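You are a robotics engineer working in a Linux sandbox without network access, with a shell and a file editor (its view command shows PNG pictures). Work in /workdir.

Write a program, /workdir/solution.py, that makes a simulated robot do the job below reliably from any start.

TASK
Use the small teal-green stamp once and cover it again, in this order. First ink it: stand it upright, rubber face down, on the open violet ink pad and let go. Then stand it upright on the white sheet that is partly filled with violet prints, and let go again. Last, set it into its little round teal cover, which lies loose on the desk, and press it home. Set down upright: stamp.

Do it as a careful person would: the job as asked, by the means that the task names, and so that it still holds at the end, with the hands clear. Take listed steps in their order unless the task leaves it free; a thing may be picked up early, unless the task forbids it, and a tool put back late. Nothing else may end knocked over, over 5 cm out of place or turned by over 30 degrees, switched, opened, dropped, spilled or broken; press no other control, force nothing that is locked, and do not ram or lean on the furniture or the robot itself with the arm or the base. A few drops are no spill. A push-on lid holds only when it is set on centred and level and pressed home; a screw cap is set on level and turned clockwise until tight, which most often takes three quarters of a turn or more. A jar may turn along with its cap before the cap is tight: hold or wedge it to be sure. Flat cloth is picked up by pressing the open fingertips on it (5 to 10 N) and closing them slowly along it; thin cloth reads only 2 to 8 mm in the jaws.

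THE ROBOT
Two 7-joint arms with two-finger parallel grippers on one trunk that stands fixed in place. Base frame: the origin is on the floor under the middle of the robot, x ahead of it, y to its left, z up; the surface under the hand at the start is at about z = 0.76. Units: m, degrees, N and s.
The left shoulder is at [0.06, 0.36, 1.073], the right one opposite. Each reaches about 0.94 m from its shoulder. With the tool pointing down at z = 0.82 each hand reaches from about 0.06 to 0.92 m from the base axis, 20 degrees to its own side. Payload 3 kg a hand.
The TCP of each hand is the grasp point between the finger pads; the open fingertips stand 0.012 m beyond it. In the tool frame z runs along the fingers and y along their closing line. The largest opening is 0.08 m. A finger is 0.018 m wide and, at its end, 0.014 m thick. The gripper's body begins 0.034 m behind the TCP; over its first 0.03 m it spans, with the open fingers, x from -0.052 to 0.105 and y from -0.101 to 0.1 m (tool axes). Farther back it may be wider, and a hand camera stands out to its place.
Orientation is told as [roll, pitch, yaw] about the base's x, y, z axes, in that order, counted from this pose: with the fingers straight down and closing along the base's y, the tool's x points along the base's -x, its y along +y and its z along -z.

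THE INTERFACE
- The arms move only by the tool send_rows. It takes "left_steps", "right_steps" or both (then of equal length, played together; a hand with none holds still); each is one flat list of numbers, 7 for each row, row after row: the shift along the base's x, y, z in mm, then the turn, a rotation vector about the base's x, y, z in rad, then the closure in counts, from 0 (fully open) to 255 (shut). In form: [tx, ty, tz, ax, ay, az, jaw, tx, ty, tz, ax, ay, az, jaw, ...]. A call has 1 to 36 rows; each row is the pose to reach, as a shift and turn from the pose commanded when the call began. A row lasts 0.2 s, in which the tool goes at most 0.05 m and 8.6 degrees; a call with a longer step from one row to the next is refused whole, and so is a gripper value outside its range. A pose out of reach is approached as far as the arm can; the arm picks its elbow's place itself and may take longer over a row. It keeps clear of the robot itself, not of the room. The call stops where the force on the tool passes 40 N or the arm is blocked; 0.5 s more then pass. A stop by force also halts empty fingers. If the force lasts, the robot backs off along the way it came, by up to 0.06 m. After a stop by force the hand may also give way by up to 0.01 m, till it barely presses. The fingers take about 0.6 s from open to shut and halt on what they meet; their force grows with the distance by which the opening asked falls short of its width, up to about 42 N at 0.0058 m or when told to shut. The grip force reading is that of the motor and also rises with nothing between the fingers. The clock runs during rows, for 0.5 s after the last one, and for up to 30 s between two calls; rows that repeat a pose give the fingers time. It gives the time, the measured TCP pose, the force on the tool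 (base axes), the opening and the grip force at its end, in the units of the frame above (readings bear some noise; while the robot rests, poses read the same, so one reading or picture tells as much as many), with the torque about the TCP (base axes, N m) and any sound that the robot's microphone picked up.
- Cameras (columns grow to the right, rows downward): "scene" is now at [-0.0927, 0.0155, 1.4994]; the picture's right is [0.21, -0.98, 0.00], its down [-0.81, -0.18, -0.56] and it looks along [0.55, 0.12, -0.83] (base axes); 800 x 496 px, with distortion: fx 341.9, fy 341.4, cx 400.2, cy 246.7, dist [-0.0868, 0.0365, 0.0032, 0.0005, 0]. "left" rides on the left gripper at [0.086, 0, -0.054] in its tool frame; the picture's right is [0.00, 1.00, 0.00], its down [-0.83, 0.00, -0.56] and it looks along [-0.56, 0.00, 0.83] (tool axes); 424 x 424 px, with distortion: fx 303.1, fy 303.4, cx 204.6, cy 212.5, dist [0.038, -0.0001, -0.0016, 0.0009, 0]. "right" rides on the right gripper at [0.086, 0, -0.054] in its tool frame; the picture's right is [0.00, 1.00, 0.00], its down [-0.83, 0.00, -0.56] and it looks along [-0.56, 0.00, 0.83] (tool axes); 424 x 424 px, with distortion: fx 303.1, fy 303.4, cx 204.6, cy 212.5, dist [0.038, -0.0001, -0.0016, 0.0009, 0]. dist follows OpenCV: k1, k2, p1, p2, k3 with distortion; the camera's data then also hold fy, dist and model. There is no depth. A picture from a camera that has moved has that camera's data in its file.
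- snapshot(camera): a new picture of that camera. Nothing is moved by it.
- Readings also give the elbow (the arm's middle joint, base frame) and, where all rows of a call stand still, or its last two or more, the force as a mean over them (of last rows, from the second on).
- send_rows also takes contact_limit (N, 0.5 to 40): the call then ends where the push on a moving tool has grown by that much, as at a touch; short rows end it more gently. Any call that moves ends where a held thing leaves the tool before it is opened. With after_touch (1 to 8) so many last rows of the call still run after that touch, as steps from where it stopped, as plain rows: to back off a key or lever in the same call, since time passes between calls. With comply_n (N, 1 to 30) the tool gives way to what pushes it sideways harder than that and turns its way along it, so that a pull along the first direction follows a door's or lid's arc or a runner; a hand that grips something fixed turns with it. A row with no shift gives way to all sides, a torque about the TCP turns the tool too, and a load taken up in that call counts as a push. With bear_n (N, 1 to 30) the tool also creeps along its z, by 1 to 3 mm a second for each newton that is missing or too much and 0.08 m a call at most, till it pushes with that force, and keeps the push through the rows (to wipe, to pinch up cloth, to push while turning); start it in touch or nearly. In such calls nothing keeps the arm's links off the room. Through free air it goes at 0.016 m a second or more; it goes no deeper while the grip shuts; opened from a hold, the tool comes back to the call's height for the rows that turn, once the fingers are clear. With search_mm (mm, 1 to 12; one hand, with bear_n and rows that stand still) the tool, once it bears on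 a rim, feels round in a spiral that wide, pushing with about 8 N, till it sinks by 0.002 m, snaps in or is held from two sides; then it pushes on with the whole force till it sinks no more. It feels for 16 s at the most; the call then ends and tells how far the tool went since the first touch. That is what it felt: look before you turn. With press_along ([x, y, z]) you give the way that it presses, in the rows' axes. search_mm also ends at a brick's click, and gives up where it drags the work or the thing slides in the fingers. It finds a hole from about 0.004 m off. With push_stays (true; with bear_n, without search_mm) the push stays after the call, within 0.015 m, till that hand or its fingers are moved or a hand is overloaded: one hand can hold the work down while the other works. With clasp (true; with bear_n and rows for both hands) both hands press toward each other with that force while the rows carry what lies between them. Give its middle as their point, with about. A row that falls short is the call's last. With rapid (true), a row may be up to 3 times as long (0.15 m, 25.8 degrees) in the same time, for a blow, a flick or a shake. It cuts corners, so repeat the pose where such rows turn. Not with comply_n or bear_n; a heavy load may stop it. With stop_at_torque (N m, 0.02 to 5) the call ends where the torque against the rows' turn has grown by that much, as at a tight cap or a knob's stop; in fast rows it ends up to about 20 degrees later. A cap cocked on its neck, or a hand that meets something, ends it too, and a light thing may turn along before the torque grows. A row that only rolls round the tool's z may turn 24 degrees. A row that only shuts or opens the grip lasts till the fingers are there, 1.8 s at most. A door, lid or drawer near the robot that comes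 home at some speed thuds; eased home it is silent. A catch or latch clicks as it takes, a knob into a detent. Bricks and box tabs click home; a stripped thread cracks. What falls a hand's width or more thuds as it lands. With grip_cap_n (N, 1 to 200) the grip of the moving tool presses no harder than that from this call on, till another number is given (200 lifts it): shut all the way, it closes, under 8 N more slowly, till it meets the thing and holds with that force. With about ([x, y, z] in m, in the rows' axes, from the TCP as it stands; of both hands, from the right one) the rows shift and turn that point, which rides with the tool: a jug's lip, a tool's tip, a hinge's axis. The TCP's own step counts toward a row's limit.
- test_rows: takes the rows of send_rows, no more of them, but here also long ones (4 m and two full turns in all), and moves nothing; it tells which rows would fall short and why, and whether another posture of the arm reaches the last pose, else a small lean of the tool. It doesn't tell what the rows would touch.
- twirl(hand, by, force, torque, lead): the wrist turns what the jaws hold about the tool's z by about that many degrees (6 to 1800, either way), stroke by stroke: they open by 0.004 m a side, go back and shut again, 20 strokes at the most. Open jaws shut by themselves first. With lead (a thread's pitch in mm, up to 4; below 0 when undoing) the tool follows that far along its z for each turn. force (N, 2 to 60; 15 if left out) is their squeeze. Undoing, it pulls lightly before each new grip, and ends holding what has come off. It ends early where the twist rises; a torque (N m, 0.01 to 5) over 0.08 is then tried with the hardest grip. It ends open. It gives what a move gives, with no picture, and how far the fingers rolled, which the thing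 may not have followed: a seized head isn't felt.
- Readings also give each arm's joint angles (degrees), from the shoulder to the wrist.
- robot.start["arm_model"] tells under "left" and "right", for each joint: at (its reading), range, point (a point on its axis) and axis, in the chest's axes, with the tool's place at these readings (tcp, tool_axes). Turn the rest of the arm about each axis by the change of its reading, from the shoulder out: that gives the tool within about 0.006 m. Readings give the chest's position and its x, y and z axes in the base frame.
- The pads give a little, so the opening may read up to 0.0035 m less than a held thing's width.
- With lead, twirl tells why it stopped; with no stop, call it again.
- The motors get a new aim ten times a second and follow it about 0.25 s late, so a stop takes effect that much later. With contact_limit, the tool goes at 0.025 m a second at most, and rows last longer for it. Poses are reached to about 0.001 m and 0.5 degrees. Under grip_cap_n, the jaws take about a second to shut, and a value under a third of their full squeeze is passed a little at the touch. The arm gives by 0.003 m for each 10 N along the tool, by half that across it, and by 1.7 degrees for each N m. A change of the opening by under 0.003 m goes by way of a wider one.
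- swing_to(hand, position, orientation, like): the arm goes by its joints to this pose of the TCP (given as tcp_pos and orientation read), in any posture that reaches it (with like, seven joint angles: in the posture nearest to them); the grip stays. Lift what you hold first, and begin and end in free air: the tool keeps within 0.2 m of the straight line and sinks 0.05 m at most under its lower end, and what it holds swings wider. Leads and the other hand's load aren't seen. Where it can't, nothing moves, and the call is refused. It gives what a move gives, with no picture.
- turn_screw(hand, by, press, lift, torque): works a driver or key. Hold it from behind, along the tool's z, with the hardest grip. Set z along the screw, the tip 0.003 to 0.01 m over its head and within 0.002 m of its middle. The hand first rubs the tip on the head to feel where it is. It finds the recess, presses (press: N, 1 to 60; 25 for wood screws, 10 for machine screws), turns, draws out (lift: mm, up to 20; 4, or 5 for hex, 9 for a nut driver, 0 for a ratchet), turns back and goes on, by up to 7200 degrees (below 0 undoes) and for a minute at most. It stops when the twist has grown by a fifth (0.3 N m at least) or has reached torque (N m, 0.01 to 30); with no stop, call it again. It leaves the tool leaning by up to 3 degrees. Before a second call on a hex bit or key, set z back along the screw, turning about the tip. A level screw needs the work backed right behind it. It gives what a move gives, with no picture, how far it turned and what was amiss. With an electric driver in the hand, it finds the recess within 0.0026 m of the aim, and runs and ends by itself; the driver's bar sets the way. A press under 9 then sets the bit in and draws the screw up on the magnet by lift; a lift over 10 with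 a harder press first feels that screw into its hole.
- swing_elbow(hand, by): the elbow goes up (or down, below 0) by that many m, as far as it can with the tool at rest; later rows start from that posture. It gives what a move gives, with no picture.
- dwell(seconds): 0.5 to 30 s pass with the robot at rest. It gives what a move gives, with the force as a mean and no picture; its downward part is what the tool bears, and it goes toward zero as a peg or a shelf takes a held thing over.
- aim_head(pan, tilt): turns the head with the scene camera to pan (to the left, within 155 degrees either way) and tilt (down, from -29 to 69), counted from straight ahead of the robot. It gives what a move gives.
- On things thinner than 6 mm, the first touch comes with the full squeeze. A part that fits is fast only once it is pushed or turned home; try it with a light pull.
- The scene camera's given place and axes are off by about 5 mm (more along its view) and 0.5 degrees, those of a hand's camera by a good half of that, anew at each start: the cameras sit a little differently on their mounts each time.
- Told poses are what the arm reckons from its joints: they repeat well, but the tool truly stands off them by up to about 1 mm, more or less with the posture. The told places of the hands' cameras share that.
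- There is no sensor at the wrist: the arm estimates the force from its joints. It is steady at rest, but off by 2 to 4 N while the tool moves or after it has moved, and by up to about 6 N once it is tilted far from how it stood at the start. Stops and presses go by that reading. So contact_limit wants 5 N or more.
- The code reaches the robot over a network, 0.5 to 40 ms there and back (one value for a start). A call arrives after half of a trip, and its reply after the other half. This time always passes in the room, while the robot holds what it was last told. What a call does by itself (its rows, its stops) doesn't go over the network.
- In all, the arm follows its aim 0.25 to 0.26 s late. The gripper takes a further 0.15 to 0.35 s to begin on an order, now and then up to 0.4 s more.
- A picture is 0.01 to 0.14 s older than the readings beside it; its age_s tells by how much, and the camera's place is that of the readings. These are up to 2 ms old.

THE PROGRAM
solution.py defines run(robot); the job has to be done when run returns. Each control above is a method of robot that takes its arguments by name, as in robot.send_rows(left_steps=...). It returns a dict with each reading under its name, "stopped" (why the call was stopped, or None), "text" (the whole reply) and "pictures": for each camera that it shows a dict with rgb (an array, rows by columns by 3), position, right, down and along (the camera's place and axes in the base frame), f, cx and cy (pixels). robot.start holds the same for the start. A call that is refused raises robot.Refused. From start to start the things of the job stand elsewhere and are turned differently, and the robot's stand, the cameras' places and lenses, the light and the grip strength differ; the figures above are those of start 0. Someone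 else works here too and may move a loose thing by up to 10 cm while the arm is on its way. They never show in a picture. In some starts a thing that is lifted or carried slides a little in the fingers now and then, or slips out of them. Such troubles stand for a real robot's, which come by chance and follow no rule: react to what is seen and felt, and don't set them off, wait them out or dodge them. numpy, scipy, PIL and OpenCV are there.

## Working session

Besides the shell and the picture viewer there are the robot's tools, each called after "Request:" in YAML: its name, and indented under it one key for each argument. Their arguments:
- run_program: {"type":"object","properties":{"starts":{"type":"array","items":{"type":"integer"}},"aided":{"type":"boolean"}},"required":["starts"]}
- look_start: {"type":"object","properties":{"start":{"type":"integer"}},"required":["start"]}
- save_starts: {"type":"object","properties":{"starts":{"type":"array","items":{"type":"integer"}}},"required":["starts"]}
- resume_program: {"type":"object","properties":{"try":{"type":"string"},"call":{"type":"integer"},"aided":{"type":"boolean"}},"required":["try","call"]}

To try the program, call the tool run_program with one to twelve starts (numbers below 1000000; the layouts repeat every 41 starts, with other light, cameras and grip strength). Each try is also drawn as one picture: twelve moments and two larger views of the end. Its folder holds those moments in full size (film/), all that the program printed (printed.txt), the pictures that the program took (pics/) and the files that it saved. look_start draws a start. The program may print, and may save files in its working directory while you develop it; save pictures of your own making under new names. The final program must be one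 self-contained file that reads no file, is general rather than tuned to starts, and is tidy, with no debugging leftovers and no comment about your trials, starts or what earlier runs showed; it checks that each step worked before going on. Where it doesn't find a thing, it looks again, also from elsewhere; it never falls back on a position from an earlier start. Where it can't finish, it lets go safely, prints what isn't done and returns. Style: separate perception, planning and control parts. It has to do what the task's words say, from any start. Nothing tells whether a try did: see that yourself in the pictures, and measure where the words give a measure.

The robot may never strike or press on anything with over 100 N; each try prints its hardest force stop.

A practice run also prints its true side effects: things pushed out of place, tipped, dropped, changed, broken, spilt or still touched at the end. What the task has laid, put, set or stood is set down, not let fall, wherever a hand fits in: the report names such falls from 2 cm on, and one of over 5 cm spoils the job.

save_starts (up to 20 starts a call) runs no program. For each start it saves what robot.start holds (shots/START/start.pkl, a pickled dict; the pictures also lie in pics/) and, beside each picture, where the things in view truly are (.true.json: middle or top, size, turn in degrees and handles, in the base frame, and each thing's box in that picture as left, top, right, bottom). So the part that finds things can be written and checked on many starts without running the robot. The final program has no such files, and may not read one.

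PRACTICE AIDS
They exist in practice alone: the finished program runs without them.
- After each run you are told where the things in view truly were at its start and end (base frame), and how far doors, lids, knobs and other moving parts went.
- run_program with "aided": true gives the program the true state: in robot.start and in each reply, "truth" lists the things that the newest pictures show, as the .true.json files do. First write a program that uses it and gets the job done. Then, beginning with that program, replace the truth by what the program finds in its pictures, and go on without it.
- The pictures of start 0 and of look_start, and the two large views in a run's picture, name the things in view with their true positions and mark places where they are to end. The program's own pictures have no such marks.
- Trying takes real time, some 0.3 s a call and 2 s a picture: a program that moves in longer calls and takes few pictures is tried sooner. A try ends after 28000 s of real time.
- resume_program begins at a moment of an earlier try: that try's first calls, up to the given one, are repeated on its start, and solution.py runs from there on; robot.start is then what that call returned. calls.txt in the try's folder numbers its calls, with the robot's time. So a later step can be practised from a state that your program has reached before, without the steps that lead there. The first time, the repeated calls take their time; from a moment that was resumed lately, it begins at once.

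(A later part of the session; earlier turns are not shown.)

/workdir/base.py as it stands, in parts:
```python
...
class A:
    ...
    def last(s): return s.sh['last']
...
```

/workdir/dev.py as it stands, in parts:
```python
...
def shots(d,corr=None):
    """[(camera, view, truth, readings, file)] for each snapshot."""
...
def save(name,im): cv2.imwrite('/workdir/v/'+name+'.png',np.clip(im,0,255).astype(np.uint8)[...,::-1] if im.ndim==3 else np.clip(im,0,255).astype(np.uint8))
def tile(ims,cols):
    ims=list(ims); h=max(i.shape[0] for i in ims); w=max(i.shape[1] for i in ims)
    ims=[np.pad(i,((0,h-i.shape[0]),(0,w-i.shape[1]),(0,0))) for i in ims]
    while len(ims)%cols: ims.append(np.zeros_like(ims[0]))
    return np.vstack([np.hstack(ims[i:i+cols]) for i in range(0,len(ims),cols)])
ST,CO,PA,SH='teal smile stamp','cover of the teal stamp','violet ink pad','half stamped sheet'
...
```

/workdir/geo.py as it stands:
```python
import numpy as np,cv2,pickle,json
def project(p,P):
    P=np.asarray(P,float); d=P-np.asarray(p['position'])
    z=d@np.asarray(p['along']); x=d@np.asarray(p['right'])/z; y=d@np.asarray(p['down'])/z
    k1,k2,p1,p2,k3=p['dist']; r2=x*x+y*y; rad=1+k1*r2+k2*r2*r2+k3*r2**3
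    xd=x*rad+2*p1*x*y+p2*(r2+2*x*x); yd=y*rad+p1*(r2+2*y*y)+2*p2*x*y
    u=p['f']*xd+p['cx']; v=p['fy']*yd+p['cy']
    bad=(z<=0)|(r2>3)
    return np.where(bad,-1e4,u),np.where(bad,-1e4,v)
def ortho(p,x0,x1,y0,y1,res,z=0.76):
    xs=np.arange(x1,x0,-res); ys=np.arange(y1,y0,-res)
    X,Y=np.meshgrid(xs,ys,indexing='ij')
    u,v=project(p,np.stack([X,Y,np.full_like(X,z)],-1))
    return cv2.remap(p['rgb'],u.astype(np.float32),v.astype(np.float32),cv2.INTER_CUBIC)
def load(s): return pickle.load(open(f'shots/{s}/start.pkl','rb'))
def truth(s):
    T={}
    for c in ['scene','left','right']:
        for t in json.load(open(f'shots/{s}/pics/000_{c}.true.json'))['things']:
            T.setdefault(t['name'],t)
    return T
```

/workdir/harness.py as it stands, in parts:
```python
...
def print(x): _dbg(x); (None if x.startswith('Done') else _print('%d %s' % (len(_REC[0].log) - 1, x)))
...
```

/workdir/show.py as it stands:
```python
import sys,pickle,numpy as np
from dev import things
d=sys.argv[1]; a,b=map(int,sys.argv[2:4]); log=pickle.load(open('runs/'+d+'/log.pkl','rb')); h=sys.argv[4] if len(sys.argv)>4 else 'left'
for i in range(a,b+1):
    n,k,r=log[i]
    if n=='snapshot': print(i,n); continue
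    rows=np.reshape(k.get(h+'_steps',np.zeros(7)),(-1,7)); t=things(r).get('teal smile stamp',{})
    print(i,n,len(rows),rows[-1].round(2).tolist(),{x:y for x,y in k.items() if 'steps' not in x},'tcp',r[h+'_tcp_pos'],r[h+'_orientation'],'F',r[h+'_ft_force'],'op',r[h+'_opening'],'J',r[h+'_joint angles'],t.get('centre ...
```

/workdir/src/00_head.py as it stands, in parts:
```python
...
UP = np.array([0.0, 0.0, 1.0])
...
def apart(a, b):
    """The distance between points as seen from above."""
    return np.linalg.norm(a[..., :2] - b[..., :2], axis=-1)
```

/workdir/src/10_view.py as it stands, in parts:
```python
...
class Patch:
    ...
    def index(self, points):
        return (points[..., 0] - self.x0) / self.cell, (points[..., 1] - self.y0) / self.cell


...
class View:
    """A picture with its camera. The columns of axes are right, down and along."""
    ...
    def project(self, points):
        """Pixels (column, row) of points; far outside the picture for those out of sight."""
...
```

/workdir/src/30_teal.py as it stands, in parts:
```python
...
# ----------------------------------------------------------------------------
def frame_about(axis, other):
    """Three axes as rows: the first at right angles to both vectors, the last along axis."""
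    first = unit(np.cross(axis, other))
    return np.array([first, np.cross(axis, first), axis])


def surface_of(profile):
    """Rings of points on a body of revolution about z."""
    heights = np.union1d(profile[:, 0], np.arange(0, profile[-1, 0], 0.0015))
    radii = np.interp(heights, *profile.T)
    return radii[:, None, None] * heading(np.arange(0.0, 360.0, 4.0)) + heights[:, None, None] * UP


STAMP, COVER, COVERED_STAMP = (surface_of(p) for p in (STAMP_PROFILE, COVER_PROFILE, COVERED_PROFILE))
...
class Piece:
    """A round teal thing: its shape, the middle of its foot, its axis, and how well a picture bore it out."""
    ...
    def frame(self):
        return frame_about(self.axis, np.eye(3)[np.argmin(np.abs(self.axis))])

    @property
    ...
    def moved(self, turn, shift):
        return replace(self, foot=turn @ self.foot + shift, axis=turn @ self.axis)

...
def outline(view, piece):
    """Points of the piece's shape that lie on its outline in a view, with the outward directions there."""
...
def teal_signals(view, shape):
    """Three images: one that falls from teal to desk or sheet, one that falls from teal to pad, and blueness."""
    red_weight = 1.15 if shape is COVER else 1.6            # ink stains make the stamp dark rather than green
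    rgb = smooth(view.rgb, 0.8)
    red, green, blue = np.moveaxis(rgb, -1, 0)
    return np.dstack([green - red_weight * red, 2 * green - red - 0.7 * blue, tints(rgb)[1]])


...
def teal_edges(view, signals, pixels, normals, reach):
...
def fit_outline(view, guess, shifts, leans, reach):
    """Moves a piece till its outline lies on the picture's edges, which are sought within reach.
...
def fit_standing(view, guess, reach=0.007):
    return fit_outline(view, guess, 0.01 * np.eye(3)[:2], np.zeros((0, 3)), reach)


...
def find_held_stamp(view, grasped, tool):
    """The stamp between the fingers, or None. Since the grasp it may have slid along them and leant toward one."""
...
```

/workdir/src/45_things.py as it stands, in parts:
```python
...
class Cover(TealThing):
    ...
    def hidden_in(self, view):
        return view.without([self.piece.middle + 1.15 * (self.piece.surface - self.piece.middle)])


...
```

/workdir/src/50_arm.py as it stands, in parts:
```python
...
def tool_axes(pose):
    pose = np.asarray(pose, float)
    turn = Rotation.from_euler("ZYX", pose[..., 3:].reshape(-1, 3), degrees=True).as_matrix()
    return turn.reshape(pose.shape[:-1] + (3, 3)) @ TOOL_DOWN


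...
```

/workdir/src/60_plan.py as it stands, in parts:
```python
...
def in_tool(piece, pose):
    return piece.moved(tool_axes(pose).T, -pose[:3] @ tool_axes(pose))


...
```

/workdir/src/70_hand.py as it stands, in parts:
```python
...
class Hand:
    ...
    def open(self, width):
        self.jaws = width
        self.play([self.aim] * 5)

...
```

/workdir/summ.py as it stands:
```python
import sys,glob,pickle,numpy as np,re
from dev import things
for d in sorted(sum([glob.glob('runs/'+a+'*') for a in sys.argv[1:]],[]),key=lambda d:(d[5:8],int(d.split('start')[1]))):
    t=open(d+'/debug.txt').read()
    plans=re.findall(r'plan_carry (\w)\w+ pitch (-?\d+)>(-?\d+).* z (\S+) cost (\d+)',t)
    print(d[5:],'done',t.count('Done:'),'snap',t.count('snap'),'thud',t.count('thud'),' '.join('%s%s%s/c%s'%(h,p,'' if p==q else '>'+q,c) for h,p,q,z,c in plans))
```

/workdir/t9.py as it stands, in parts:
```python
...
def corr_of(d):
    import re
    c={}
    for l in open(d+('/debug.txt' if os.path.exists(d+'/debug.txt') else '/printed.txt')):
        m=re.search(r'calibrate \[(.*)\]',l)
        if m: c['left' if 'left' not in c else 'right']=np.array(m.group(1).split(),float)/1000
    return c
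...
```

```bash
cd /workdir && python3 summ.py 026; cut -c1-200 runs/026_start27/debug.txt | head -14; python3 show.py 026_start27 28 35 | cut -c1-300; sed -n '/Done: stamp/,$p' runs/026_start28/debug.txt | head -16 | cut -c1-200;  sed -n '/Done: stamp/,$p' runs/026_start16/debug.txt | head -30 | cut -c1-200; cat t13.py
```

```text
026_start9 done 3 snap 1 thud 0 l0/c13 l0/c6 l-25/c44
026_start11 done 3 snap 1 thud 0 l-25/c120 l0/c9 l-18/c30
026_start13 done 3 snap 1 thud 0 l0/c19 l0/c7 l0/c5 l-18/c33
026_start14 done 3 snap 1 thud 0 l0/c16 l0/c8 l-18/c34
026_start16 done 3 snap 1 thud 0 l0/c16 l0/c12 l-25/c42
026_start17 done 3 snap 1 thud 0 l0/c17 l0/c10 l0/c10
026_start18 done 3 snap 1 thud 0 l0/c18 l0/c10 l-18/c32
026_start21 done 3 snap 1 thud 0 l0/c14 l0/c12 l0/c11 l0/c11 l0/c12
026_start26 done 3 snap 1 thud 0 l0/c13 l0/c6 l0/c6 r-25/c42
026_start27 done 0 snap 0 thud 0 l-18/c46
026_start28 done 2 snap 0 thud 0 l0/c13 l-18/c27 l44/c90
026_start34 done 3 snap 1 thud 0 l0/c12 l0/c10 l32/c61
   13 find sheet True [ 597. -114.  760.]
   21 calibrate [ 0.3  0.6  2.9 -3.8 -0.7 -2. ]
   21 find pad True [536. 164. 772.]
   21 find cover True [683.  219.8 762. ] sup 1.00 err [-0.  -1.2 -0.1] true tilt 0
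   21 find stamp True [580.2 410.8 760. ] tilt 0 sup 0.89 err [ 0.2 -1.2 -0.4] true tilt 0
   21 plan_carry left pitch -18>-18 yaw 75>30 z 0.816 cost 46
   24 find stamp True [580.7 411.  760. ] tilt 0 sup 1.00 err [ 0.7 -1.  -0.4] true tilt 0
   27 find stamp True [580.7 411.4 760. ] tilt 0 sup 0.92 err [ 0.7 -0.6 -0.4] true tilt 0
   32 look_holding foot [ 9.5 -0.  27.7] axis [-18.2  -0.2] sup 0.90 open 19.4 z 26.8 tilt 0.7 err [-0.1 -1.  -0.6] true tilt 0
   32 find pad True [538. 162. 772.]
   34 look_holding foot [ 9.3 -0.  27.8] axis [-18.1  -0.1] sup 0.88 open 19.4 z 17.0 tilt 0.6 err [ 0.2 -1.  -0.4] true tilt 0
   [35 send_rows] stopped in row 1 (left hand): the force on the tool passed its limit at 40 N (the readings
Traceback (most recent call last):
  File "solution.py", line 1884, in run
28 send_rows 5 [-0.36, 0.42, -0.6, 0.0, 0.0, 0.0, 95.62] {'contact_limit': 10.0} tcp [0.581, 0.4114, 0.7897] [-0.2, -18.3, 75.2] F [-1.6, -0.9, 0.7] op 0.0499 J [14.1, 27.2, -18.3, 133.1, -31.7, 17.7, 103.2] [0.58, 0.412, 0.78] 0 
29 send_rows 7 [0.0, 0.0, 0.0, 0.0, 0.0, 0.0, 255.0] {'grip_cap_n': 25.0} tcp [0.5806, 0.4114, 0.79] [-0.2, -18.3, 75.2] F [-0.8, -1.3, -0.2] op 0.0194 J [14.1, 27.2, -18.3, 133.2, -31.7, 17.7, 103.3] [0.58, 0.412, 0.78] 0 
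30 send_rows 20 [-39.8, -244.4, 26.3, -0.0, 0.01, -0.79, 255.0] {} tcp [0.54, 0.167, 0.816] [0.0, -17.8, 29.9] F [-1.1, -1.0, -0.2] op 0.0194 J [29.6, 21.2, -9.0, 136.7, -44.2, 15.3, 93.5] [0.54, 0.168, 0.807] 0 
31 send_rows 4 [0.0, 0.0, 0.0, 0.0, 0.0, 0.0, 255.0] {} tcp [0.5402, 0.1673, 0.8161] [0.0, -17.8, 30.0] F [-1.4, -1.5, -0.5] op 0.0194 J [29.5, 21.2, -9.0, 136.7, -44.2, 15.3, 93.5] [0.54, 0.168, 0.807] 0 
32 snapshot
33 send_rows 8 [-1.69, -4.99, -9.8, 0.0, 0.0, 0.0, 255.0] {'contact_limit': 10.0} tcp [0.5393, 0.1622, 0.8063] [0.0, -17.8, 29.9] F [-1.4, -0.7, 0.3] op 0.0194 J [30.6, 22.9, -9.6, 135.9, -45.1, 14.5, 95.2] [0.539, 0.163, 0.797] 0 
34 snapshot
35 send_rows 1 [0.0, 0.0, -10.98, 0.0, 0.0, 0.0, 255.0] {} tcp [0.5389, 0.1621, 0.8015] [0.0, -17.8, 29.9] F [-1.6, -0.8, 0.6] op 0.0194 J [30.9, 23.7, -10.0, 135.6, -45.6, 14.0, 95.8] [0.539, 0.163, 0.792] 0 stopped in row 1 (left hand): the force 
Done: stamp the sheet.
   54 plan_carry left pitch 44>44 yaw -165>-165 z 0.816 cost 90
   57 find stamp True [ 691.4 -180.5  760. ] tilt 0 sup 0.86 err [ 1.4  0.5 -0.4] true tilt 0
   60 find stamp True [ 691.3 -180.6  760. ] tilt 0 sup 0.98 err [ 1.3  0.4 -0.4] true tilt 0
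   66 look_holding foot [-20.5   0.4  21.7] axis [39.4 -0.4] sup 1.00 open 19.4 z 26.3 tilt 0.9 err [ 0.7  0.5 -1.1] true tilt 0
   66 find cover True [942.4 246.4 762. ] sup 1.00 err [ 0.4  0.4 -0.1] true tilt 0
   68 look_holding foot [-20.    1.4  22.9] axis [38.5 -2.1] sup 0.85 open 19.4 z 11.1 tilt 2.9 err [ 1.5 -0.2 -1.3] true tilt 0
   68 find cover False
On the way to the teal cover: the cover is no longer seen under the stamp.
   70 look_holding foot [-20.1   0.6  22.3] axis [38.7 -0.6] sup 0.61 open 19.4 z 26.4 tilt 1.7 err [ 1.4  0.6 -0.9] true tilt 0
   70 find cover False
   72 look_holding foot [-20.6   0.4  21.7] axis [39.6 -0.3] sup 1.00 open 19.4 z 26.1 tilt 0.4 err [ 0.2  0.1 -1.3] true tilt 0
   72 find cover True [942.6 246.6 762. ] sup 1.00 err [ 0.6  0.6 -0.1] true tilt 0
   74 look_holding foot [-20.5   0.4  21.8] axis [39.5 -0.3] sup 1.00 open 19.4 z 26.3 tilt 0.5 err [ 0.4  0.7 -1.1] true tilt 0
   74 find cover True [942.6 246.3 762. ] sup 1.00 err [ 0.6  0.3 -0.1] true tilt 0
   76 look_holding foot [-20.2   1.1  22.2] axis [38.9 -1.3] sup 0.83 open 19.4 z 10.7 tilt 2.0 err [ 0.8  0.3 -0.6] true tilt 0
Done: stamp the sheet.
   55 plan_carry left pitch -25>-25 yaw 30>-30 z 0.816 cost 42
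   57 find stamp True [ 547.1 -159.8  760. ] tilt 0 sup 0.87 err [ 0.1 -0.8 -0.4] true tilt 0
   60 find stamp True [ 546.3 -159.7  760. ] tilt 0 sup 0.89 err [-0.7 -0.7 -0.4] true tilt 0
   65 look_holding foot [13.8  0.6 27.2] axis [-24.3  -0.3] sup 0.51 open 18.6 z 25.4 tilt 0.4 err [-0.8  1.5  0. ] true tilt 0
   65 find cover True [819.8 -70.6 762. ] sup 1.00 err [-0.2  0.4 -0.1] true tilt 0
   67 look_holding foot [13.7 -0.  27.4] axis [-24.3   0.8] sup 0.67 open 18.6 z 10.4 tilt 1.0 err [-1.5  1.9 -1. ] true tilt 0
   67 find cover True [819.5 -70.4 762. ] sup 1.00 err [-0.5  0.6 -0.1] true tilt 0
   69 look_holding foot [13.9  1.2 47. ] axis [-24.3   4.6] sup 0.40 open 18.6 z -6.8 tilt 4.8 err [  7.8  -0.5 -18.2] true tilt 0
   69 find cover False
On the way to the teal cover: the cover is no longer seen under the stamp.
   71 look_holding foot [13.4 -0.1 27.9] axis [-24.3   0.9] sup 0.82 open 18.6 z 44.5 tilt 1.1 err [-0.7  0.9 -0.9] true tilt 0
   71 find cover True [820.  -70.9 762. ] sup 1.00 err [-0.   0.1 -0.1] true tilt 0
   73 look_holding foot [13.8  1.  47.7] axis [-24.2   3.7] sup 0.35 open 18.6 z -7.0 tilt 3.9 err [  7.9  -0.6 -18.4] true tilt 0
   73 find cover False
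On the way to the teal cover: the cover is no longer seen under the stamp.
   75 look_holding foot [13.8  0.6 27.3] axis [-24.3  -0.3] sup 0.51 open 18.6 z 44.8 tilt 0.4 err [-0.9  1.8 -0.5] true tilt 0
   75 find cover True [819.6 -70.9 762. ] sup 1.00 err [-0.4  0.1 -0.1] true tilt 0
   77 look_holding foot [13.7 -0.1 27.4] axis [-24.3   1.3] sup 0.58 open 18.6 z 10.8 tilt 1.5 err [-1.2  1.9 -0.5] true tilt 0
   77 find cover True [819.6 -70.5 762. ] sup 1.00 err [-0.4  0.5 -0.1] true tilt 0
   [78 send_rows] heard: snap | stopped in row 14 (left hand): the force on the tool changed by as much as was asked; the 
   78 touch_down True z 32.3 F [0.2, -0.1, -0.2]
   80 dab True z 32.4 F [-0.6, 0.2, 7.6]
   83 find stamp True [820.  -71.4 760. ] tilt 0 sup 1.00 err [-0.   0.6 -1.4] true tilt 0
Done: cover the stamp.
calls, pictures 29, cpu 17
from t9 import *
# crops round the stamp: run dir, call numbers
def bycall(d):
    S=shots(d,corr_of(d)); log=pickle.load(open(d+'/log.pkl','rb')); idx=[i for i,(n,_,_) in enumerate(log) if n=='snapshot']
    return dict(zip(idx,S))
if __name__=='__main__':
    ims=[]
    for a in sys.argv[1:]:
        d,calls=a.split(':'); B=bycall('runs/'+d)
        for c in map(int,calls.split(',')):
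            s=B[c]; T=s[2][ST]; p=Piece(STAMP,np.array(T['centre'])-0.02*UP,UP)
            ims.append(label(draw(s[1],[p],300),d[4:]+' %d'%c))
    save('a',tile(ims,6))
```

```bash
cd /workdir && python3 - <<'EOF'
import pickle
log=pickle.load(open('runs/026_start27/log.pkl','rb'))
print(log[35][2]['text'][:900])
print(log[0][2]['arm_model']['left']['range'])
EOF
grep -h " dab " runs/02[126]*/debug.txt | awk '{print $3,$5,$7,$8,$9}' | tr '\n' ';' | cut -c1-3000; python3 t13.py 026_start28:66,68,70,76 026_start16:65,67,69,71,73,77 026_start34:$(grep look_holding runs/026_start34/debug.txt | tail -2 | awk '{print $1}' | paste -sd,)
```

```text
time: 66.0
left_tcp_pos: [0.5389, 0.1621, 0.8015]
left_orientation: [0.0, -17.8, 29.9]
left_ft_force: [-1.6, -0.8, 0.6]
left_torque: [0.39, -0.21, 0.01]
left_opening: 0.0194
left_gripper_force: 23.0
left_joint angles: [30.9, 23.7, -10.0, 135.6, -45.6, 14.0, 95.8]
left_elbow: [0.2401, 0.269, 1.3301]
right_tcp_pos: [0.4197, -0.5002, 1.1031]
right_orientation: [0.0, 0.0, -0.1]
right_ft_force: [0.9, 1.0, -2.1]
right_torque: [-0.16, 0.11, -0.03]
right_opening: 0.08
right_gripper_force: 0.1
right_joint angles: [5.6, -33.0, -23.6, 143.3, -13.6, 68.0, -9.3]
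right_elbow: [-0.0448, -0.404, 1.379]
left joints allow a turn about the tool's z of: [320.0, -100.0]
chest position: [-0.0, -0.0, 1.073]
chest axes: [[1.0, 0.0, 0.0], [0.0, 1.0, 0.0], [0.0, 0.0, 1.0]]
head pan, tilt: [6.5, 41.4]
stops so far: 1, the hardest at 40 N
stopped in row 1 (left hand): the force on the tool passed its limit at 40 N 
[[-164.0, 164.0], [-99.0, 99.0], [-164.0, 164.0], [6.0, 174.0], [-164.0, 164.0], [-33.0, 179.0], [-209.0, 119.0]]
True 42.2 [-1.1, 3.5, 12.4];True 29.8 [1.0, 3.1, 10.1];True 31.5 [-0.9, 3.4, 13.0];True 42.7 [-2.7, -1.5, 10.9];True 28.7 [-3.8, 0.3, 12.2];True 31.3 [-2.0, -0.9, 11.6];True 41.6 [-2.4, 2.2, 13.0];True 32.2 [-0.5, 0.5, 7.5];True 31.8 [-1.9, 1.0, 12.9];True 44.6 [-0.8, 1.9, 10.4];True 30.7 [-0.3, 1.9, 8.5];True 32.3 [-0.8, 0.7, 9.2];True 42.7 [-4.1, 2.8, 8.4];True 30.2 [-1.7, 3.8, 6.7];True 31.4 [-2.6, 2.3, 13.0];True 42.2 [0.4, 1.9, 12.4];True 30.1 [0.0, 2.1, 8.5];True 31.7 [-1.1, -2.2, 11.0];True 42.0 [-1.9, 1.7, 11.1];True 29.9 [1.1, 0.6, 3.1];True 31.8 [-2.5, 2.4, 9.4];True 45.1 [-3.0, 1.8, 11.0];True 30.1 [-2.8, 1.3, 9.4];True 31.8 [-2.7, -1.8, 9.6];True 42.6 [-2.9, 2.2, 12.7];True 30.0 [-2.3, 2.5, 9.4];True 32.2 [-4.4, 0.7, 16.6];True 42.0 [-3.7, 4.0, 17.0];True 30.4 [-2.4, 1.0, 8.4];True 32.0 [-1.3, 0.8, 10.3];True 42.4 [-3.2, 3.1, 15.1];True 31.0 [-2.3, 1.4, 7.1];True 32.7 [-1.8, 1.3, 10.3];True 42.7 [-2.0, 1.4, 13.0];True 30.4 [-0.7, 0.2, 8.5];True 38.1 [-1.8, 0.2, 10.3];True 36.0 [-1.1, -0.1, 17.9];True 42.9 [-0.2, 3.8, 12.8];True 30.7 [-1.0, 1.4, 7.8];True 31.7 [1.2, 0.8, 11.2];True 42.2 [-1.4, 1.8, 12.9];True 49.1 [-1.7, 2.2, 12.9];True 31.7 [-0.9, -0.1, 8.7];True 42.3 [-3.1, 2.4, 11.2];True 30.3 [-1.0, 1.7, 8.5];True 31.8 [-3.0, 3.0, 11.6];True 42.2 [-3.6, 1.4, 13.8];True 29.2 [-1.6, 0.6, 8.8];True 32.4 [-0.6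, 0.2, 7.6];True 41.7 [-6.2, 4.2, 14.5];True 30.5 [-3.6, 4.0, 9.8];True 31.8 [-4.7, 2.4, 16.0];True 41.8 [-2.9, -0.6, 12.2];True 29.8 [-1.6, 1.0, 8.4];True 32.0 [0.0, 0.1, 9.1];True 42.6 [-3.7, 2.3, 12.9];True 31.9 [-1.5, 2.4, 9.0];True 32.0 [-2.2, 2.3, 12.1];True 42.9 [-4.8, 0.2, 13.5];True 30.4 [-2.1, 0.7, 11.5];True 31.3 [-0.4, 0.7, 9.5];True 42.5 [-0.3, 1.5, 11.1];True 30.5 [-0.7, 1.9, 9.2];True 42.1 [-1.8, 0.9, 13.9];True 29.2 [-1.0, 1.7, 8.2];True 31.9 [0.1, 0.5, 9.8];True 43.0 [-2.2, -1.3, 14.1];True 29.7 [-1.4, 1.4, 10.8];True 31.6 [-0.9, -0.2, 11.1];
```

View /workdir/v/a.png

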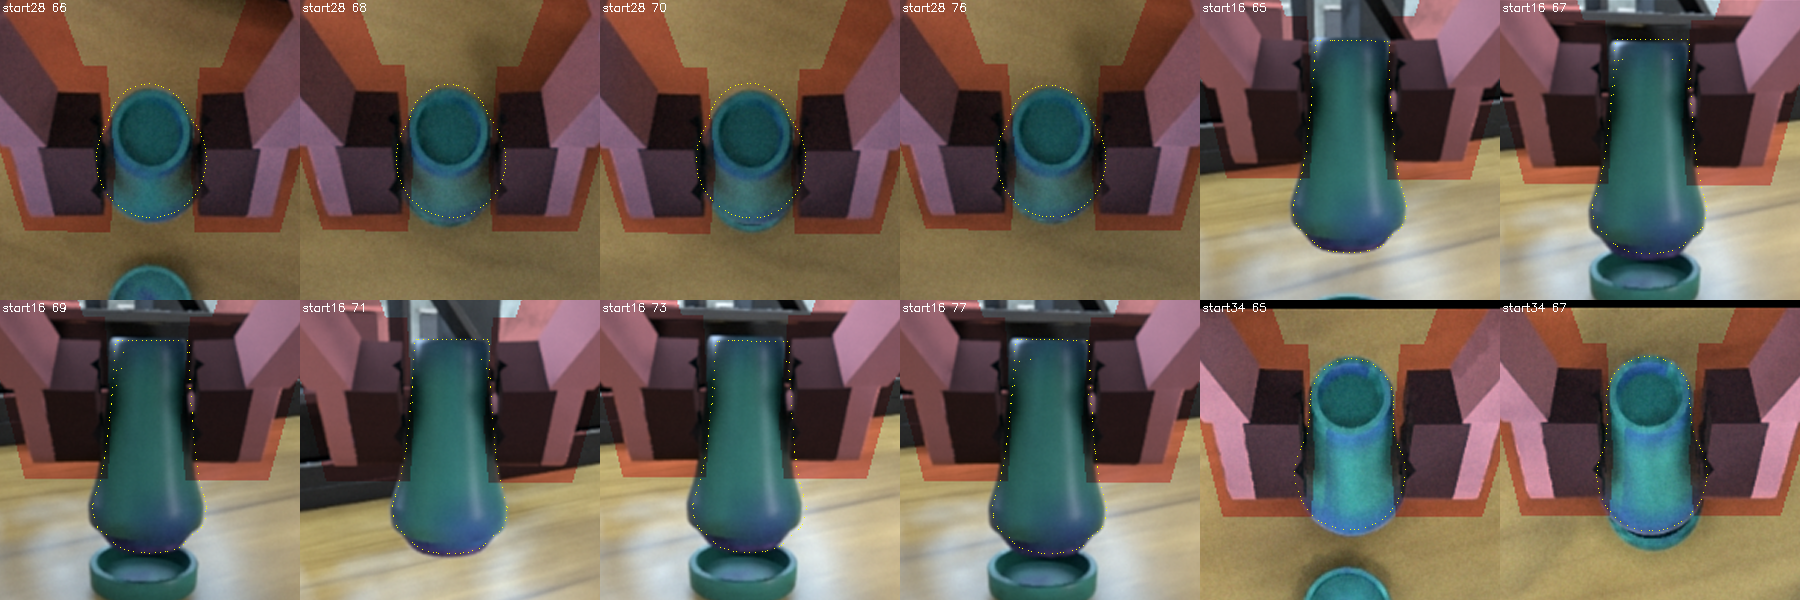

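```bash
cd /workdir && cat t12.py; sed -n 1,25p t9.py
```

```text
from t9 import *
# in-hand fits on a recorded run, against the truth
d=sys.argv[1]; S=shots(d,corr_of(d)); g=None
for c,v,T,R,f in S:
    o=R[c+'_orientation']; tool=tool_axes([0,0,0,o[2],o[1],o[0]]); tcp=np.array(R[c+'_tcp_pos'])
    if R[c+'_opening']>0.03: 
        g=None; last=(v,T,tool,tcp)
        continue
    if g is None:
        p=Piece(STAMP,np.array([*last[1][ST]['centre'][:2],last[1][ST]['foot_top_z'][0]]),UP); p=fit_standing(last[0],p); print('grasp',(p.middle-last[1][ST]['centre'])*1000,p.support)
        g=p.moved(last[2].T,-last[3]@last[2])
    s=find_held_stamp(v,g.moved(tool,tcp),tool)
    if s is None: print(f[-12:],None); continue
    h=s.moved(tool.T,-tcp@tool)
    print(f[-12:],(h.foot*1000).round(1),(h.axis[:2]*57.3).round(1),'%.2f'%s.support,'err',(((s.foot+0.02*s.axis)-T[ST]['centre'])@tool*1000).round(1),'tilt %.1f'%s.tilt,T[ST]['tilt'])
from dev import *
import sys
def corr_of(d):
    import re
    c={}
    for l in open(d+('/debug.txt' if os.path.exists(d+'/debug.txt') else '/printed.txt')):
        m=re.search(r'calibrate \[(.*)\]',l)
        if m: c['left' if 'left' not in c else 'right']=np.array(m.group(1).split(),float)/1000
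    return c
def zoom(view,piece,k=4,w=100,h=170,edges=None):
    c=view.project(piece.middle); M=np.array([[-k,0,k*w/2+k*c[0]],[0,-k,k*h/2-40+k*c[1]]])
    im=view.rgb*1.3; im[~view.clear]*=[1,.6,.6]
    im=cv2.warpAffine(im,M,(k*w,k*h),flags=cv2.INTER_CUBIC)
    pts,n=outline(view,piece); px=view.project(piece.foot+pts@piece.frame)
    for u in px@M[:,:2].T+M[:,2]: cv2.circle(im,(int(round(u[0])),int(round(u[1]))),1,(255,255,0),-1)
    if edges:
        e,good=edges(view,px,n)
        for u in e[good]@M[:,:2].T+M[:,2]: cv2.circle(im,(int(round(u[0])),int(round(u[1]))),1,(255,0,0),-1)
    return im
def old_edges(view,px,n):
    signal = smooth(view.rgb[..., 1] - 1.15 * view.rgb[..., 0], 0.8)
    e,s,seen=teal_edges(view,signal,px,n,4); return e,seen&(s>max(2,0.2*np.percentile(s,75)))
if __name__=='__main__':
    d='runs/011_start0'; S=shots(d,corr_of(d)); ims=[]
    for s in S:
```

```bash
cd /workdir && cat > mk_held.py <<'EOF'
# caches every in-hand look of aided runs: view, grasped piece (base), tool, truth, cover piece
from t9 import *
import re
out=[]
for d in sorted(sum([glob.glob('runs/'+a+'*') for a in sys.argv[1:]],[])):
    txt=open(d+'/debug.txt').read(); held=set(int(x) for x in re.findall(r'(\d+) look_holding',txt))
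    log=pickle.load(open(d+'/log.pkl','rb')); idx=[i for i,(n,_,_) in enumerate(log) if n=='snapshot']
    S=shots(d,corr_of(d)); g=None
    for i,(c,v,T,R,f) in zip(idx,S):
        if c=='scene': continue
        o=R[c+'_orientation']; tool=tool_axes([0,0,0,o[2],o[1],o[0]]); tcp=np.array(R[c+'_tcp_pos'])
        if i not in held:
            g=None; last=(v,T,i); continue
        if g is None:
            p=Piece(STAMP,np.array([*last[1][ST]['centre'][:2],last[1][ST]['foot_top_z'][0]]),UP); p=fit_standing(last[0],p)
            r=next(r for n,k,r in log[last[2]:] if 'grip_cap_n' in k); o2=r[c+'_orientation']
            g=in_tool(p,np.array([*r[c+'_tcp_pos'],o2[2],o2[1],o2[0]]))
        cov=Piece(COVER,np.array([*T[CO]['centre'][:2],0.76]),UP)
        out.append(dict(run=d[5:],call=i,rgb=v.rgb.astype(np.uint8),view=(v.position,v.axes,v.lens,v.dist,v.clear),foot=g.moved(tool,tcp).foot,axis=g.moved(tool,tcp).axis,tool=tool,true=T[ST],cover=cov.foot,pitch=o[1],opening=R[c+'_opening'],tcp=tcp))
pickle.dump(out,open('held.pkl','wb')); print(len(out))
EOF
python3 mk_held.py 021 022 026
cat > t24.py <<'EOF'
from dev import *
import sys
H=pickle.load(open('held.pkl','rb'))
def case(h):
    v=View(h['rgb'].astype(np.float32),*h['view']); g=Piece(STAMP,h['foot'],h['axis']); c=Cover(); c.piece=Piece(COVER,h['cover'],UP); return v,g,c
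def rep(s,h):
    if s is None: return 'None'.ljust(34)
    return '%-22s %.2f t%4.1f'%(((s.foot+0.02*s.axis-h['true']['centre'])*1000).round(1),s.support,s.tilt)
if __name__=='__main__':
  for h in H:
    v,g,c=case(h)
    if apart(g.foot,h['cover'])>0.008: continue
    print(h['run'],h['call'],'p%d'%h['pitch'],rep(find_held_stamp(v,g,h['tool']),h),'|',rep(find_held_stamp(c.hidden_in(v),g,h['tool']),h),h['true']['tilt'])
EOF
python3 t24.py
```

```text
229
021_start0 65 p0 [-0.1 -0.1 -0.1]       0.92 t 1.3 | [-0.1 -0.1 -0.1]       0.92 t 1.3 0
021_start0 67 p0 [ 0.4 -0.2 -0.3]       0.72 t 0.9 | None                               0
021_start3 90 p0 [ 0.   1.3 -0.3]       0.89 t 0.2 | [ 0.   1.3 -0.3]       0.87 t 0.2 0
021_start3 92 p0 [ 0.2  1.6 -0.2]       0.79 t 1.1 | None                               0
022_start1 64 p0 [-0.5  0.   0.2]       0.96 t 0.1 | [-0.5  0.   0.3]       0.93 t 0.4 0
022_start1 66 p0 [-0.4 -0.4  0.2]       0.56 t 0.1 | None                               0
022_start10 64 p-17 [-0.  -0.  -0.1]       0.81 t 0.3 | [-0.  -0.  -0.1]       0.81 t 0.3 1
022_start10 66 p-17 [ 0.4  0.1 -0.5]       0.78 t 0.2 | [ 0.7  0.2 -1.8]       0.49 t 0.4 1
022_start12 70 p0 [-0.8 -0.3  0.1]       1.00 t 0.3 | [-0.8 -0.3  0.1]       1.00 t 0.3 0
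022_start12 72 p0 [-0.6 -0.5 -0.2]       0.62 t 0.7 | None                               0
022_start2 99 p0 [-0.1 -1.   0.5]       1.00 t 0.3 | [-0.1 -1.   0.4]       1.00 t 0.3 0
022_start2 101 p0 [ 0.4 -0.9  0.3]       0.62 t 0.4 | None                               0
022_start2 103 p0 [ 0.4 -0.8  0.1]       0.63 t 0.4 | None                               0
022_start4 69 p32 [-0.1 -0.3 -0.2]       1.00 t 0.7 | None                               1
022_start5 76 p-25 [-0.4  0.7 -0.7]       0.95 t 0.1 | [-0.4  0.7 -0.7]       0.95 t 0.1 1
022_start5 78 p-25 [-1.5  0.3 -0.4]       0.63 t 0.0 | [-1.4  0.3 -0.4]       0.83 t 0.0 1
022_start6 64 p0 [-0.7  0.5  0.2]       0.96 t 0.3 | [-0.7  0.6  0.2]       1.00 t 0.6 1
022_start6 66 p0 [ 0.1 -0.2  0.1]       0.88 t 0.5 | None                               1
022_start7 84 p0 [-0.4 -0.1 -0.5]       0.93 t 1.4 | [-0.4 -0.1 -0.5]       0.90 t 1.3 0
022_start7 86 p0 [-0.3 -0.1  0.1]       0.88 t 0.8 | None                               0
022_start8 77 p0 [ 0.5 -0.4  0.1]       1.00 t 0.5 | [ 0.4 -0.4  0.1]       1.00 t 0.5 0
022_start8 79 p0 [-0.6  0.3  0.5]       0.76 t 0.0 | None                               0
022_start9 91 p30 [-0.4  0.3 -0.5]       1.00 t 3.7 | [ 4.3 -1.2 -9.1]       0.38 t 3.2 3
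022_start9 93 p30 [-0.2  1.  -0.9]       0.90 t 0.8 | None                               1
022_start9 95 p30 [-0.6  0.8 -0.9]       0.57 t 0.7 | None                               1
022_start9 101 p30 [-2.5  1.4  2.1]       0.69 t 1.0 | None                               17
022_start9 105 p30 [-2.6  1.5  1.9]       0.75 t 1.4 | None                               17
022_start9 107 p30 [-1.8  0.4  2.7]       0.70 t 2.3 | None                               18
022_start9 109 p30 [-1.8  1.6  2.1]       0.57 t 1.4 | None                               17
022_start9 113 p30 [-2.   0.7  2. ]       0.70 t 0.9 | [ 3.2  0.9 -7.1]       0.73 t 4.2 18
022_start9 115 p30 [-2.5  1.6  1.8]       0.76 t 1.0 | [ 2.1  0.7 -6.3]       0.79 t 1.4 18
022_start9 117 p30 [-2.3  1.7  2. ]       0.81 t 1.2 | None                               18
022_start9 121 p30 [-2.   1.   2.5]       0.80 t 1.5 | None                               18
022_start9 123 p30 [-2.3  0.9  2.3]       0.70 t 0.9 | None                               18
022_start9 125 p30 [ 3.9  0.1 -7.1]       0.63 t 0.9 | None                               18
022_start9 131 p30 [-1.5  1.2  1.8]       0.80 t 0.9 | [ 3.5  1.4 -6.9]       0.78 t 4.7 18
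022_start9 133 p30 [-2.4  1.5  2.4]       0.79 t 1.3 | [ 2.5  0.6 -6.5]       0.79 t 2.8 18
022_start9 135 p30 [-2.4  1.1  2.2]       0.74 t 1.7 | None                               18
022_start9 139 p30 [-1.7  1.4  2.4]       0.58 t 1.3 | [ 2.9 -0.9 -6.2]       0.53 t 1.5 18
022_start9 141 p30 [ 2.4 -0.6 -5.8]       0.62 t 1.9 | [ 2.4 -0.7 -5.8]       0.76 t 1.4 18
022_start9 143 p30 [ 3.5 -0.3 -6.8]       0.54 t 2.1 | None                               18
022_start9 149 p30 [-2.1  1.   2.3]       0.62 t 2.2 | None                               18
022_start9 151 p30 [-2.2  0.7  2.1]       0.58 t 1.9 | None                               18
022_start9 153 p30 [ 4.5  0.2 -8.7]       0.52 t 2.1 | None                               18
022_start9 157 p30 [-2.7  1.6  2.2]       0.57 t 1.2 | [ 2.  -0.3 -6.3]       0.59 t 1.2 18
022_start9 159 p31 [-1.8  1.4  3.1]       0.60 t 0.8 | [ 2.9 -1.1 -5.4]       0.78 t11.0 19
022_start9 161 p31 [-2.2  1.9  2.3]       0.57 t 3.1 | [ 2.7  0.3 -6. ]       0.85 t 3.6 19
022_start9 163 p31 [ 2.3 -0.8 -6.1]       0.57 t 4.9 | [ 2.3 -0.6 -6.1]       0.61 t 4.8 19
022_start9 167 p31 [-1.2  3.1  2.9]       0.69 t 6.1 | [ 2.9 -1.4 -5.8]       0.64 t 1.6 19
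022_start9 169 p31 [-2.4  2.3  3. ]       0.62 t 1.7 | [ 1.7 -2.3 -5.3]       0.79 t 7.3 19
022_start9 171 p31 [-1.9  1.9  2.5]       0.55 t 0.3 | None                               19
022_start9 175 p31 [-2.1  3.7  3.1]       0.66 t 7.9 | [ 2.1 -0.9 -5.3]       0.67 t 5.0 19
022_start9 177 p31 [-1.3  2.9  2.3]       0.61 t 6.0 | [ 2.7 -2.1 -6.4]       0.62 t 4.9 19
022_start9 179 p31 [-2.4  1.8  2.7]       0.58 t 2.1 | [ 2.3 -0.6 -5.9]       0.74 t 7.4 19
022_start9 181 p32 [-1.9  1.2  3. ]       0.59 t 1.1 | [ 2.8 -1.2 -5.6]       0.82 t 8.7 20
026_start11 66 p-17 [0.4 1.4 0.4]          0.95 t 0.7 | [0.4 1.4 0.4]          0.95 t 0.7 1
026_start11 68 p-17 [-0.4  1.6 -0.6]       0.78 t 0.8 | [-0.3  1.8 -0.6]       0.89 t 0.8 1
026_start13 81 p-18 [ 0.4  0.  -0.2]       0.92 t 0.6 | [ 0.4  0.  -0.2]       0.92 t 0.6 1
026_start13 83 p-18 [0.2 0.3 0. ]          0.63 t 0.9 | [ 1.   0.3 -2.4]       0.57 t 0.9 1
026_start14 65 p-18 [-0.2  1.4  0.6]       0.95 t 0.2 | [-0.2  1.4  0.6]       0.95 t 0.2 1
026_start14 67 p-18 [-0.2  0.7 -0. ]       0.73 t 0.4 | [-0.5  0.4 -0. ]       0.91 t 1.6 1
026_start14 69 p-18 [-0.1  0.7 -0.2]       0.73 t 0.3 | [ 0.3  0.2 -2. ]       0.57 t 0.9 1
026_start16 65 p-24 [-0.9  1.6  0.4]       0.51 t 0.4 | [-0.9  1.6  0.4]       0.51 t 0.4 0
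026_start16 67 p-24 [-1.6  1.9 -0.6]       0.68 t 1.0 | [-1.5  1.9 -0.6]       0.89 t 1.0 0
026_start16 69 p-24 None                               | [-0.4  1.6  0.1]       0.75 t 1.6 0
026_start16 71 p-24 [-1.2  1.2 -0.1]       0.80 t 0.9 | [-1.2  1.2 -0.1]       0.80 t 0.9 0
026_start16 73 p-24 [-0.4  1.9  0.4]       0.66 t 1.0 | [-0.4  1.9  0.4]       0.86 t 1.1 0
026_start16 75 p-24 [-0.5  1.2 -1.2]       0.59 t 0.9 | [-0.5  1.2 -1.2]       0.59 t 0.9 0
026_start16 77 p-24 None                               | [-1.   2.  -0.3]       0.80 t 2.2 0
026_start17 65 p0 [ 0.5  0.6 -0.2]       1.00 t 0.2 | [ 0.5  0.6 -0.2]       1.00 t 0.2 0
026_start17 67 p0 [0.5 0.9 0.4]          0.67 t 1.2 | None                               0
026_start18 65 p-18 [-0.6  0.2 -0.4]       1.00 t 1.2 | [-0.6  0.2 -0.4]       1.00 t 1.2 1
026_start18 67 p-18 [ 0.3  0.3 -0.1]       0.63 t 1.2 | [ 0.   0.2 -0.1]       0.87 t 1.2 1
026_start18 69 p-18 [-0.7  0.2 -0.3]       0.75 t 0.7 | [-0.8 -0.2 -0.3]       0.89 t 1.3 1
026_start21 94 p0 [ 0.7 -0.8  0.1]       1.00 t 0.3 | [ 0.7 -0.8  0.1]       1.00 t 0.3 0
026_start21 96 p0 [ 0.3 -0.5 -0.3]       0.62 t 0.2 | None                               0
026_start26 89 p-25 [-1.2 -1.2 -0.2]       0.92 t 0.5 | [-1.2 -1.2 -0.2]       0.92 t 0.5 0
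026_start26 91 p-25 [-1.  -1.   0.2]       0.66 t 0.3 | [-1.  -1.   0.2]       0.91 t 0.3 0
026_start28 68 p44 [ 1.3 -0.4 -0.6]       0.77 t 3.0 | None                               0
026_start28 70 p44 [ 2.6  1.  -2.1]       0.68 t 1.4 | None                               0
026_start28 76 p44 [ 0.8  0.3 -0.3]       0.83 t 2.0 | None                               0
026_start28 78 p44 [ 0.8  0.5 -0.9]       0.70 t 2.0 | None                               0
026_start28 84 p44 [ 0.9  0.4 -0.2]       0.87 t 2.0 | None                               0
026_start28 86 p44 [ 1.   0.5 -0.3]       0.70 t 1.8 | None                               0
026_start28 92 p44 [ 0.7 -0.4 -0.7]       0.81 t 2.2 | None                               0
026_start28 94 p44 [ 1.4  0.5 -0.9]       0.71 t 1.6 | None                               0
026_start28 100 p44 [ 0.1  0.3 -0.7]       1.00 t 0.5 | None                               0
026_start28 102 p44 [ 0.8  0.5 -0.7]       0.67 t 2.1 | None                               0
026_start28 108 p44 [ 0.9  0.1 -0.8]       1.00 t 2.5 | None                               1
026_start28 110 p44 [ 1.4  1.6 -1.6]       0.90 t 1.5 | None                               1
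026_start28 116 p44 [ 1.3 -0.5 -0.4]       1.00 t 0.9 | None                               1
026_start28 118 p44 [ 1.1  0.1 -0.9]       0.60 t 0.5 | None                               1
026_start28 124 p44 [ 1.6  0.1 -1.4]       1.00 t 2.8 | None                               1
026_start28 126 p44 [ 0.6  1.1 -1.1]       0.70 t 2.7 | None                               1
026_start28 132 p44 [ 1.3  0.4 -0.6]       1.00 t 1.5 | None                               1
026_start28 134 p44 [ 1.2  0.5 -0.6]       0.94 t 2.0 | None                               1
026_start28 140 p44 [ 1.7  1.1 -1.1]       1.00 t 2.7 | None                               1
026_start34 67 p30 [-0.3 -0.1  0.1]       1.00 t 1.3 | None                               1
026_start9 64 p-25 [-0.3  0.8 -0.7]       0.92 t 1.1 | [-0.3  0.8 -0.7]       0.92 t 1.1 1
026_start9 66 p-25 [-0.2  0.9 -0.1]       0.76 t 1.2 | [-0.2  0.8 -0.1]       1.00 t 1.2 1
```

```bash
cd /workdir && cat > t25.py <<'EOF'
from t24 import *
ims=[]
for a in sys.argv[1:]:
    run,call=a.split(':'); h=next(h for h in H if h['run']==run and h['call']==int(call)); v,g,c=case(h); tool=h['tool']
    shifts = np.diag([0.0002, 0.002, 0.005]) @ tool.T
    leans = np.array([0.08 * tool[:, 1], 0.007 * np.cross(tool[:, 1], g.axis)])
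    for reach in (0.004,0.001):
        print(a,reach,[rep(fit_outline(v,replace(g,foot=g.foot+s*tool[:,2]),shifts,leans,reach),h) for s in (0,0.005,0.01,0.015)])
    sig=teal_signals(v,STAMP); cc=v.project(g.middle); k=2.5
    M=np.array([[-k,0,150+k*cc[0]],[0,-k,190+k*cc[1]]])
    for im in (v.rgb*1.5,np.dstack([128+2*sig[...,0]]*3)):
        im=im.copy(); im[~v.clear]*=[1,.6,.6]; im=cv2.warpAffine(im,M,(300,420))
        pts,n=outline(v,g); px=v.project(g.foot+pts@g.frame); e=teal_edges(v,sig,px,n,11)
        for u in px@M[:,:2].T+M[:,2]: cv2.circle(im,(int(u[0]),int(u[1])),0,(255,255,0),-1)
        for u in e.pixels[e.in_sight]@M[:,:2].T+M[:,2]: cv2.circle(im,(int(u[0]),int(u[1])),1,(255,0,0),-1)
        ims.append(im)
save('a',tile(ims,6))
EOF
python3 t25.py 026_start16:65 026_start16:69 026_start17:67
```

```text
026_start16:65 0.004 ['[-0.9  1.6  0.4]       0.51 t 0.4', '[-0.3  1.  -1.2]       0.15 t 0.4', '[ 3.1  2.1 -6.5]       0.18 t 7.0', '[ 4.5  2.2 -8.8]       0.20 t 1.5']
026_start16:65 0.001 ['[-1.   1.2  0.5]       0.86 t 0.4', '[ 0.7  0.  -4.5]       0.06 t 0.4', '[ 2.5 -0.5 -8.3]       0.15 t 0.4', '[  3.6  -0.9 -10.5]    0.14 t 2.3']
026_start16:69 0.004 ['[-0.4  1.8  0.4]       0.18 t 0.4', '[ 0.9  0.9 -3.3]       0.16 t 0.4', '[ 1.5  2.5 -2.9]       0.32 t 7.8', '[  7.8  -0.6 -18. ]    0.31 t 4.5']
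026_start16:69 0.001 ['[-0.4  1.4  0.1]       0.64 t 1.4', '[ 1.   0.4 -4.2]       0.16 t 0.4', '[  3.8  -0.7 -10.4]    0.25 t 0.4', '[  6.2  -1.  -15.1]    0.17 t 0.4']
026_start17:67 0.004 ['[0.5 0.9 0.4]          0.67 t 1.2', '[ 0.   0.8 -7.4]       0.22 t 0.3', '[  0.5   0.6 -14.6]    0.54 t 1.2', '[  0.2   0.7 -16. ]    0.45 t 0.3']
026_start17:67 0.001 ['[ 0.1  0.8 -0.3]       0.50 t 0.4', '[ 0.2  0.8 -5. ]       0.11 t 0.4', '[  0.2   0.6 -10. ]    0.43 t 0.2', '[  0.2   0.7 -16. ]    0.45 t 0.3']
```

View /workdir/v/a.png

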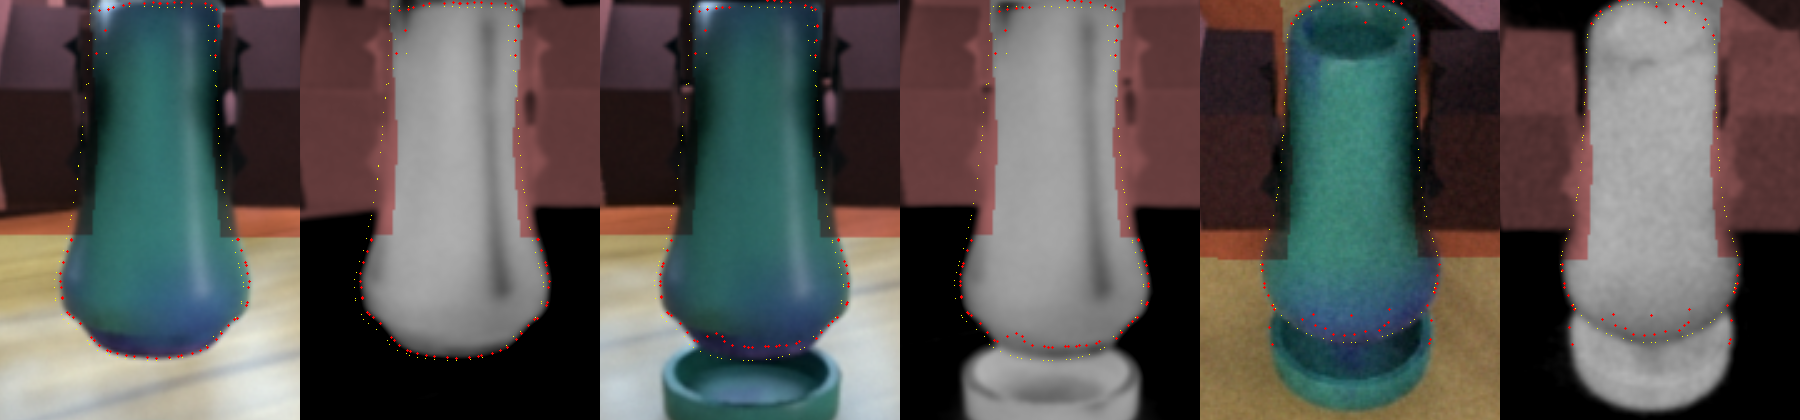

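```bash
cd /workdir && grep -n "frame_about\|\.shows" src/*.py; cat > t26.py <<'EOF'
from t24 import *
E=[]
for h in H:
    if h['true']['tilt']>10: continue
    v,g,c=case(h); s=find_held_stamp(v,g,h['tool'])
    e=np.full(3,np.nan) if s is None else (s.foot+0.02*s.axis-h['true']['centre'])*1000
    over=apart(g.foot,h['cover'])<0.008
    E.append((*e,0 if s is None else s.support,0 if s is None else s.tilt-h['true']['tilt'],over))
    if s is None or np.linalg.norm(e)>2.6 or s.support<0.5: print(h['run'],h['call'],'p%d'%h['pitch'],rep(s,h),h['true']['tilt'])
E=np.array(E)
for o in (0,1):
    e=E[E[:,5]==o]; print('over cover' if o else 'elsewhere',len(e),'rms',np.sqrt(np.nanmean(e[:,:3]**2,0)),'support p5,p50',np.percentile(e[:,3],[5,50]),'tilt rms %.2f'%np.sqrt((e[:,4]**2).mean()))
EOF
python3 t26.py; python3 - <<'EOF'
p='src/30_teal.py'; s=open(p).read()
a=s.index('def frame_about'); b=s.index('def surface_of')
s=s[:a]+s[b:]
s=s.replace('''        return frame_about(self.axis, np.eye(3)[np.argmin(np.abs(self.axis))])
''','''        """The base's axes as rows, after the shortest turn that takes z to the piece's axis."""
        halfway = self.axis + UP
        return (np.eye(3) - np.outer(halfway, halfway) / max(halfway[2], 1e-9)) * [[1], [1], [-1]]
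''')
open(p,'w').write(s)
EOF
echo; python3 t26.py
```

```text
src/30_teal.py:4:def frame_about(axis, other):
src/30_teal.py:46:        return frame_about(self.axis, np.eye(3)[np.argmin(np.abs(self.axis))])
026_start16 50 p0 [ 0.8  1.2 -0.4]       0.36 t 0.2 0
026_start16 69 p-24 None                               0
026_start16 77 p-24 None                               0
026_start28 70 p44 [ 2.6  1.  -2.1]       0.68 t 1.4 0
026_start28 110 p44 [ 1.4  1.6 -1.6]       0.90 t 1.5 1
elsewhere 118 rms [0.607 0.663 0.558] support p5,p50 [0.646 0.948] tilt rms 0.67
over cover 70 rms [0.822 0.811 0.618] support p5,p50 [0.568 0.807] tilt rms 1.01

elsewhere 118 rms [0.567 0.644 0.517] support p5,p50 [0.776 1.   ] tilt rms 0.76
over cover 70 rms [0.78  0.851 0.523] support p5,p50 [0.617 0.881] tilt rms 1.16
```

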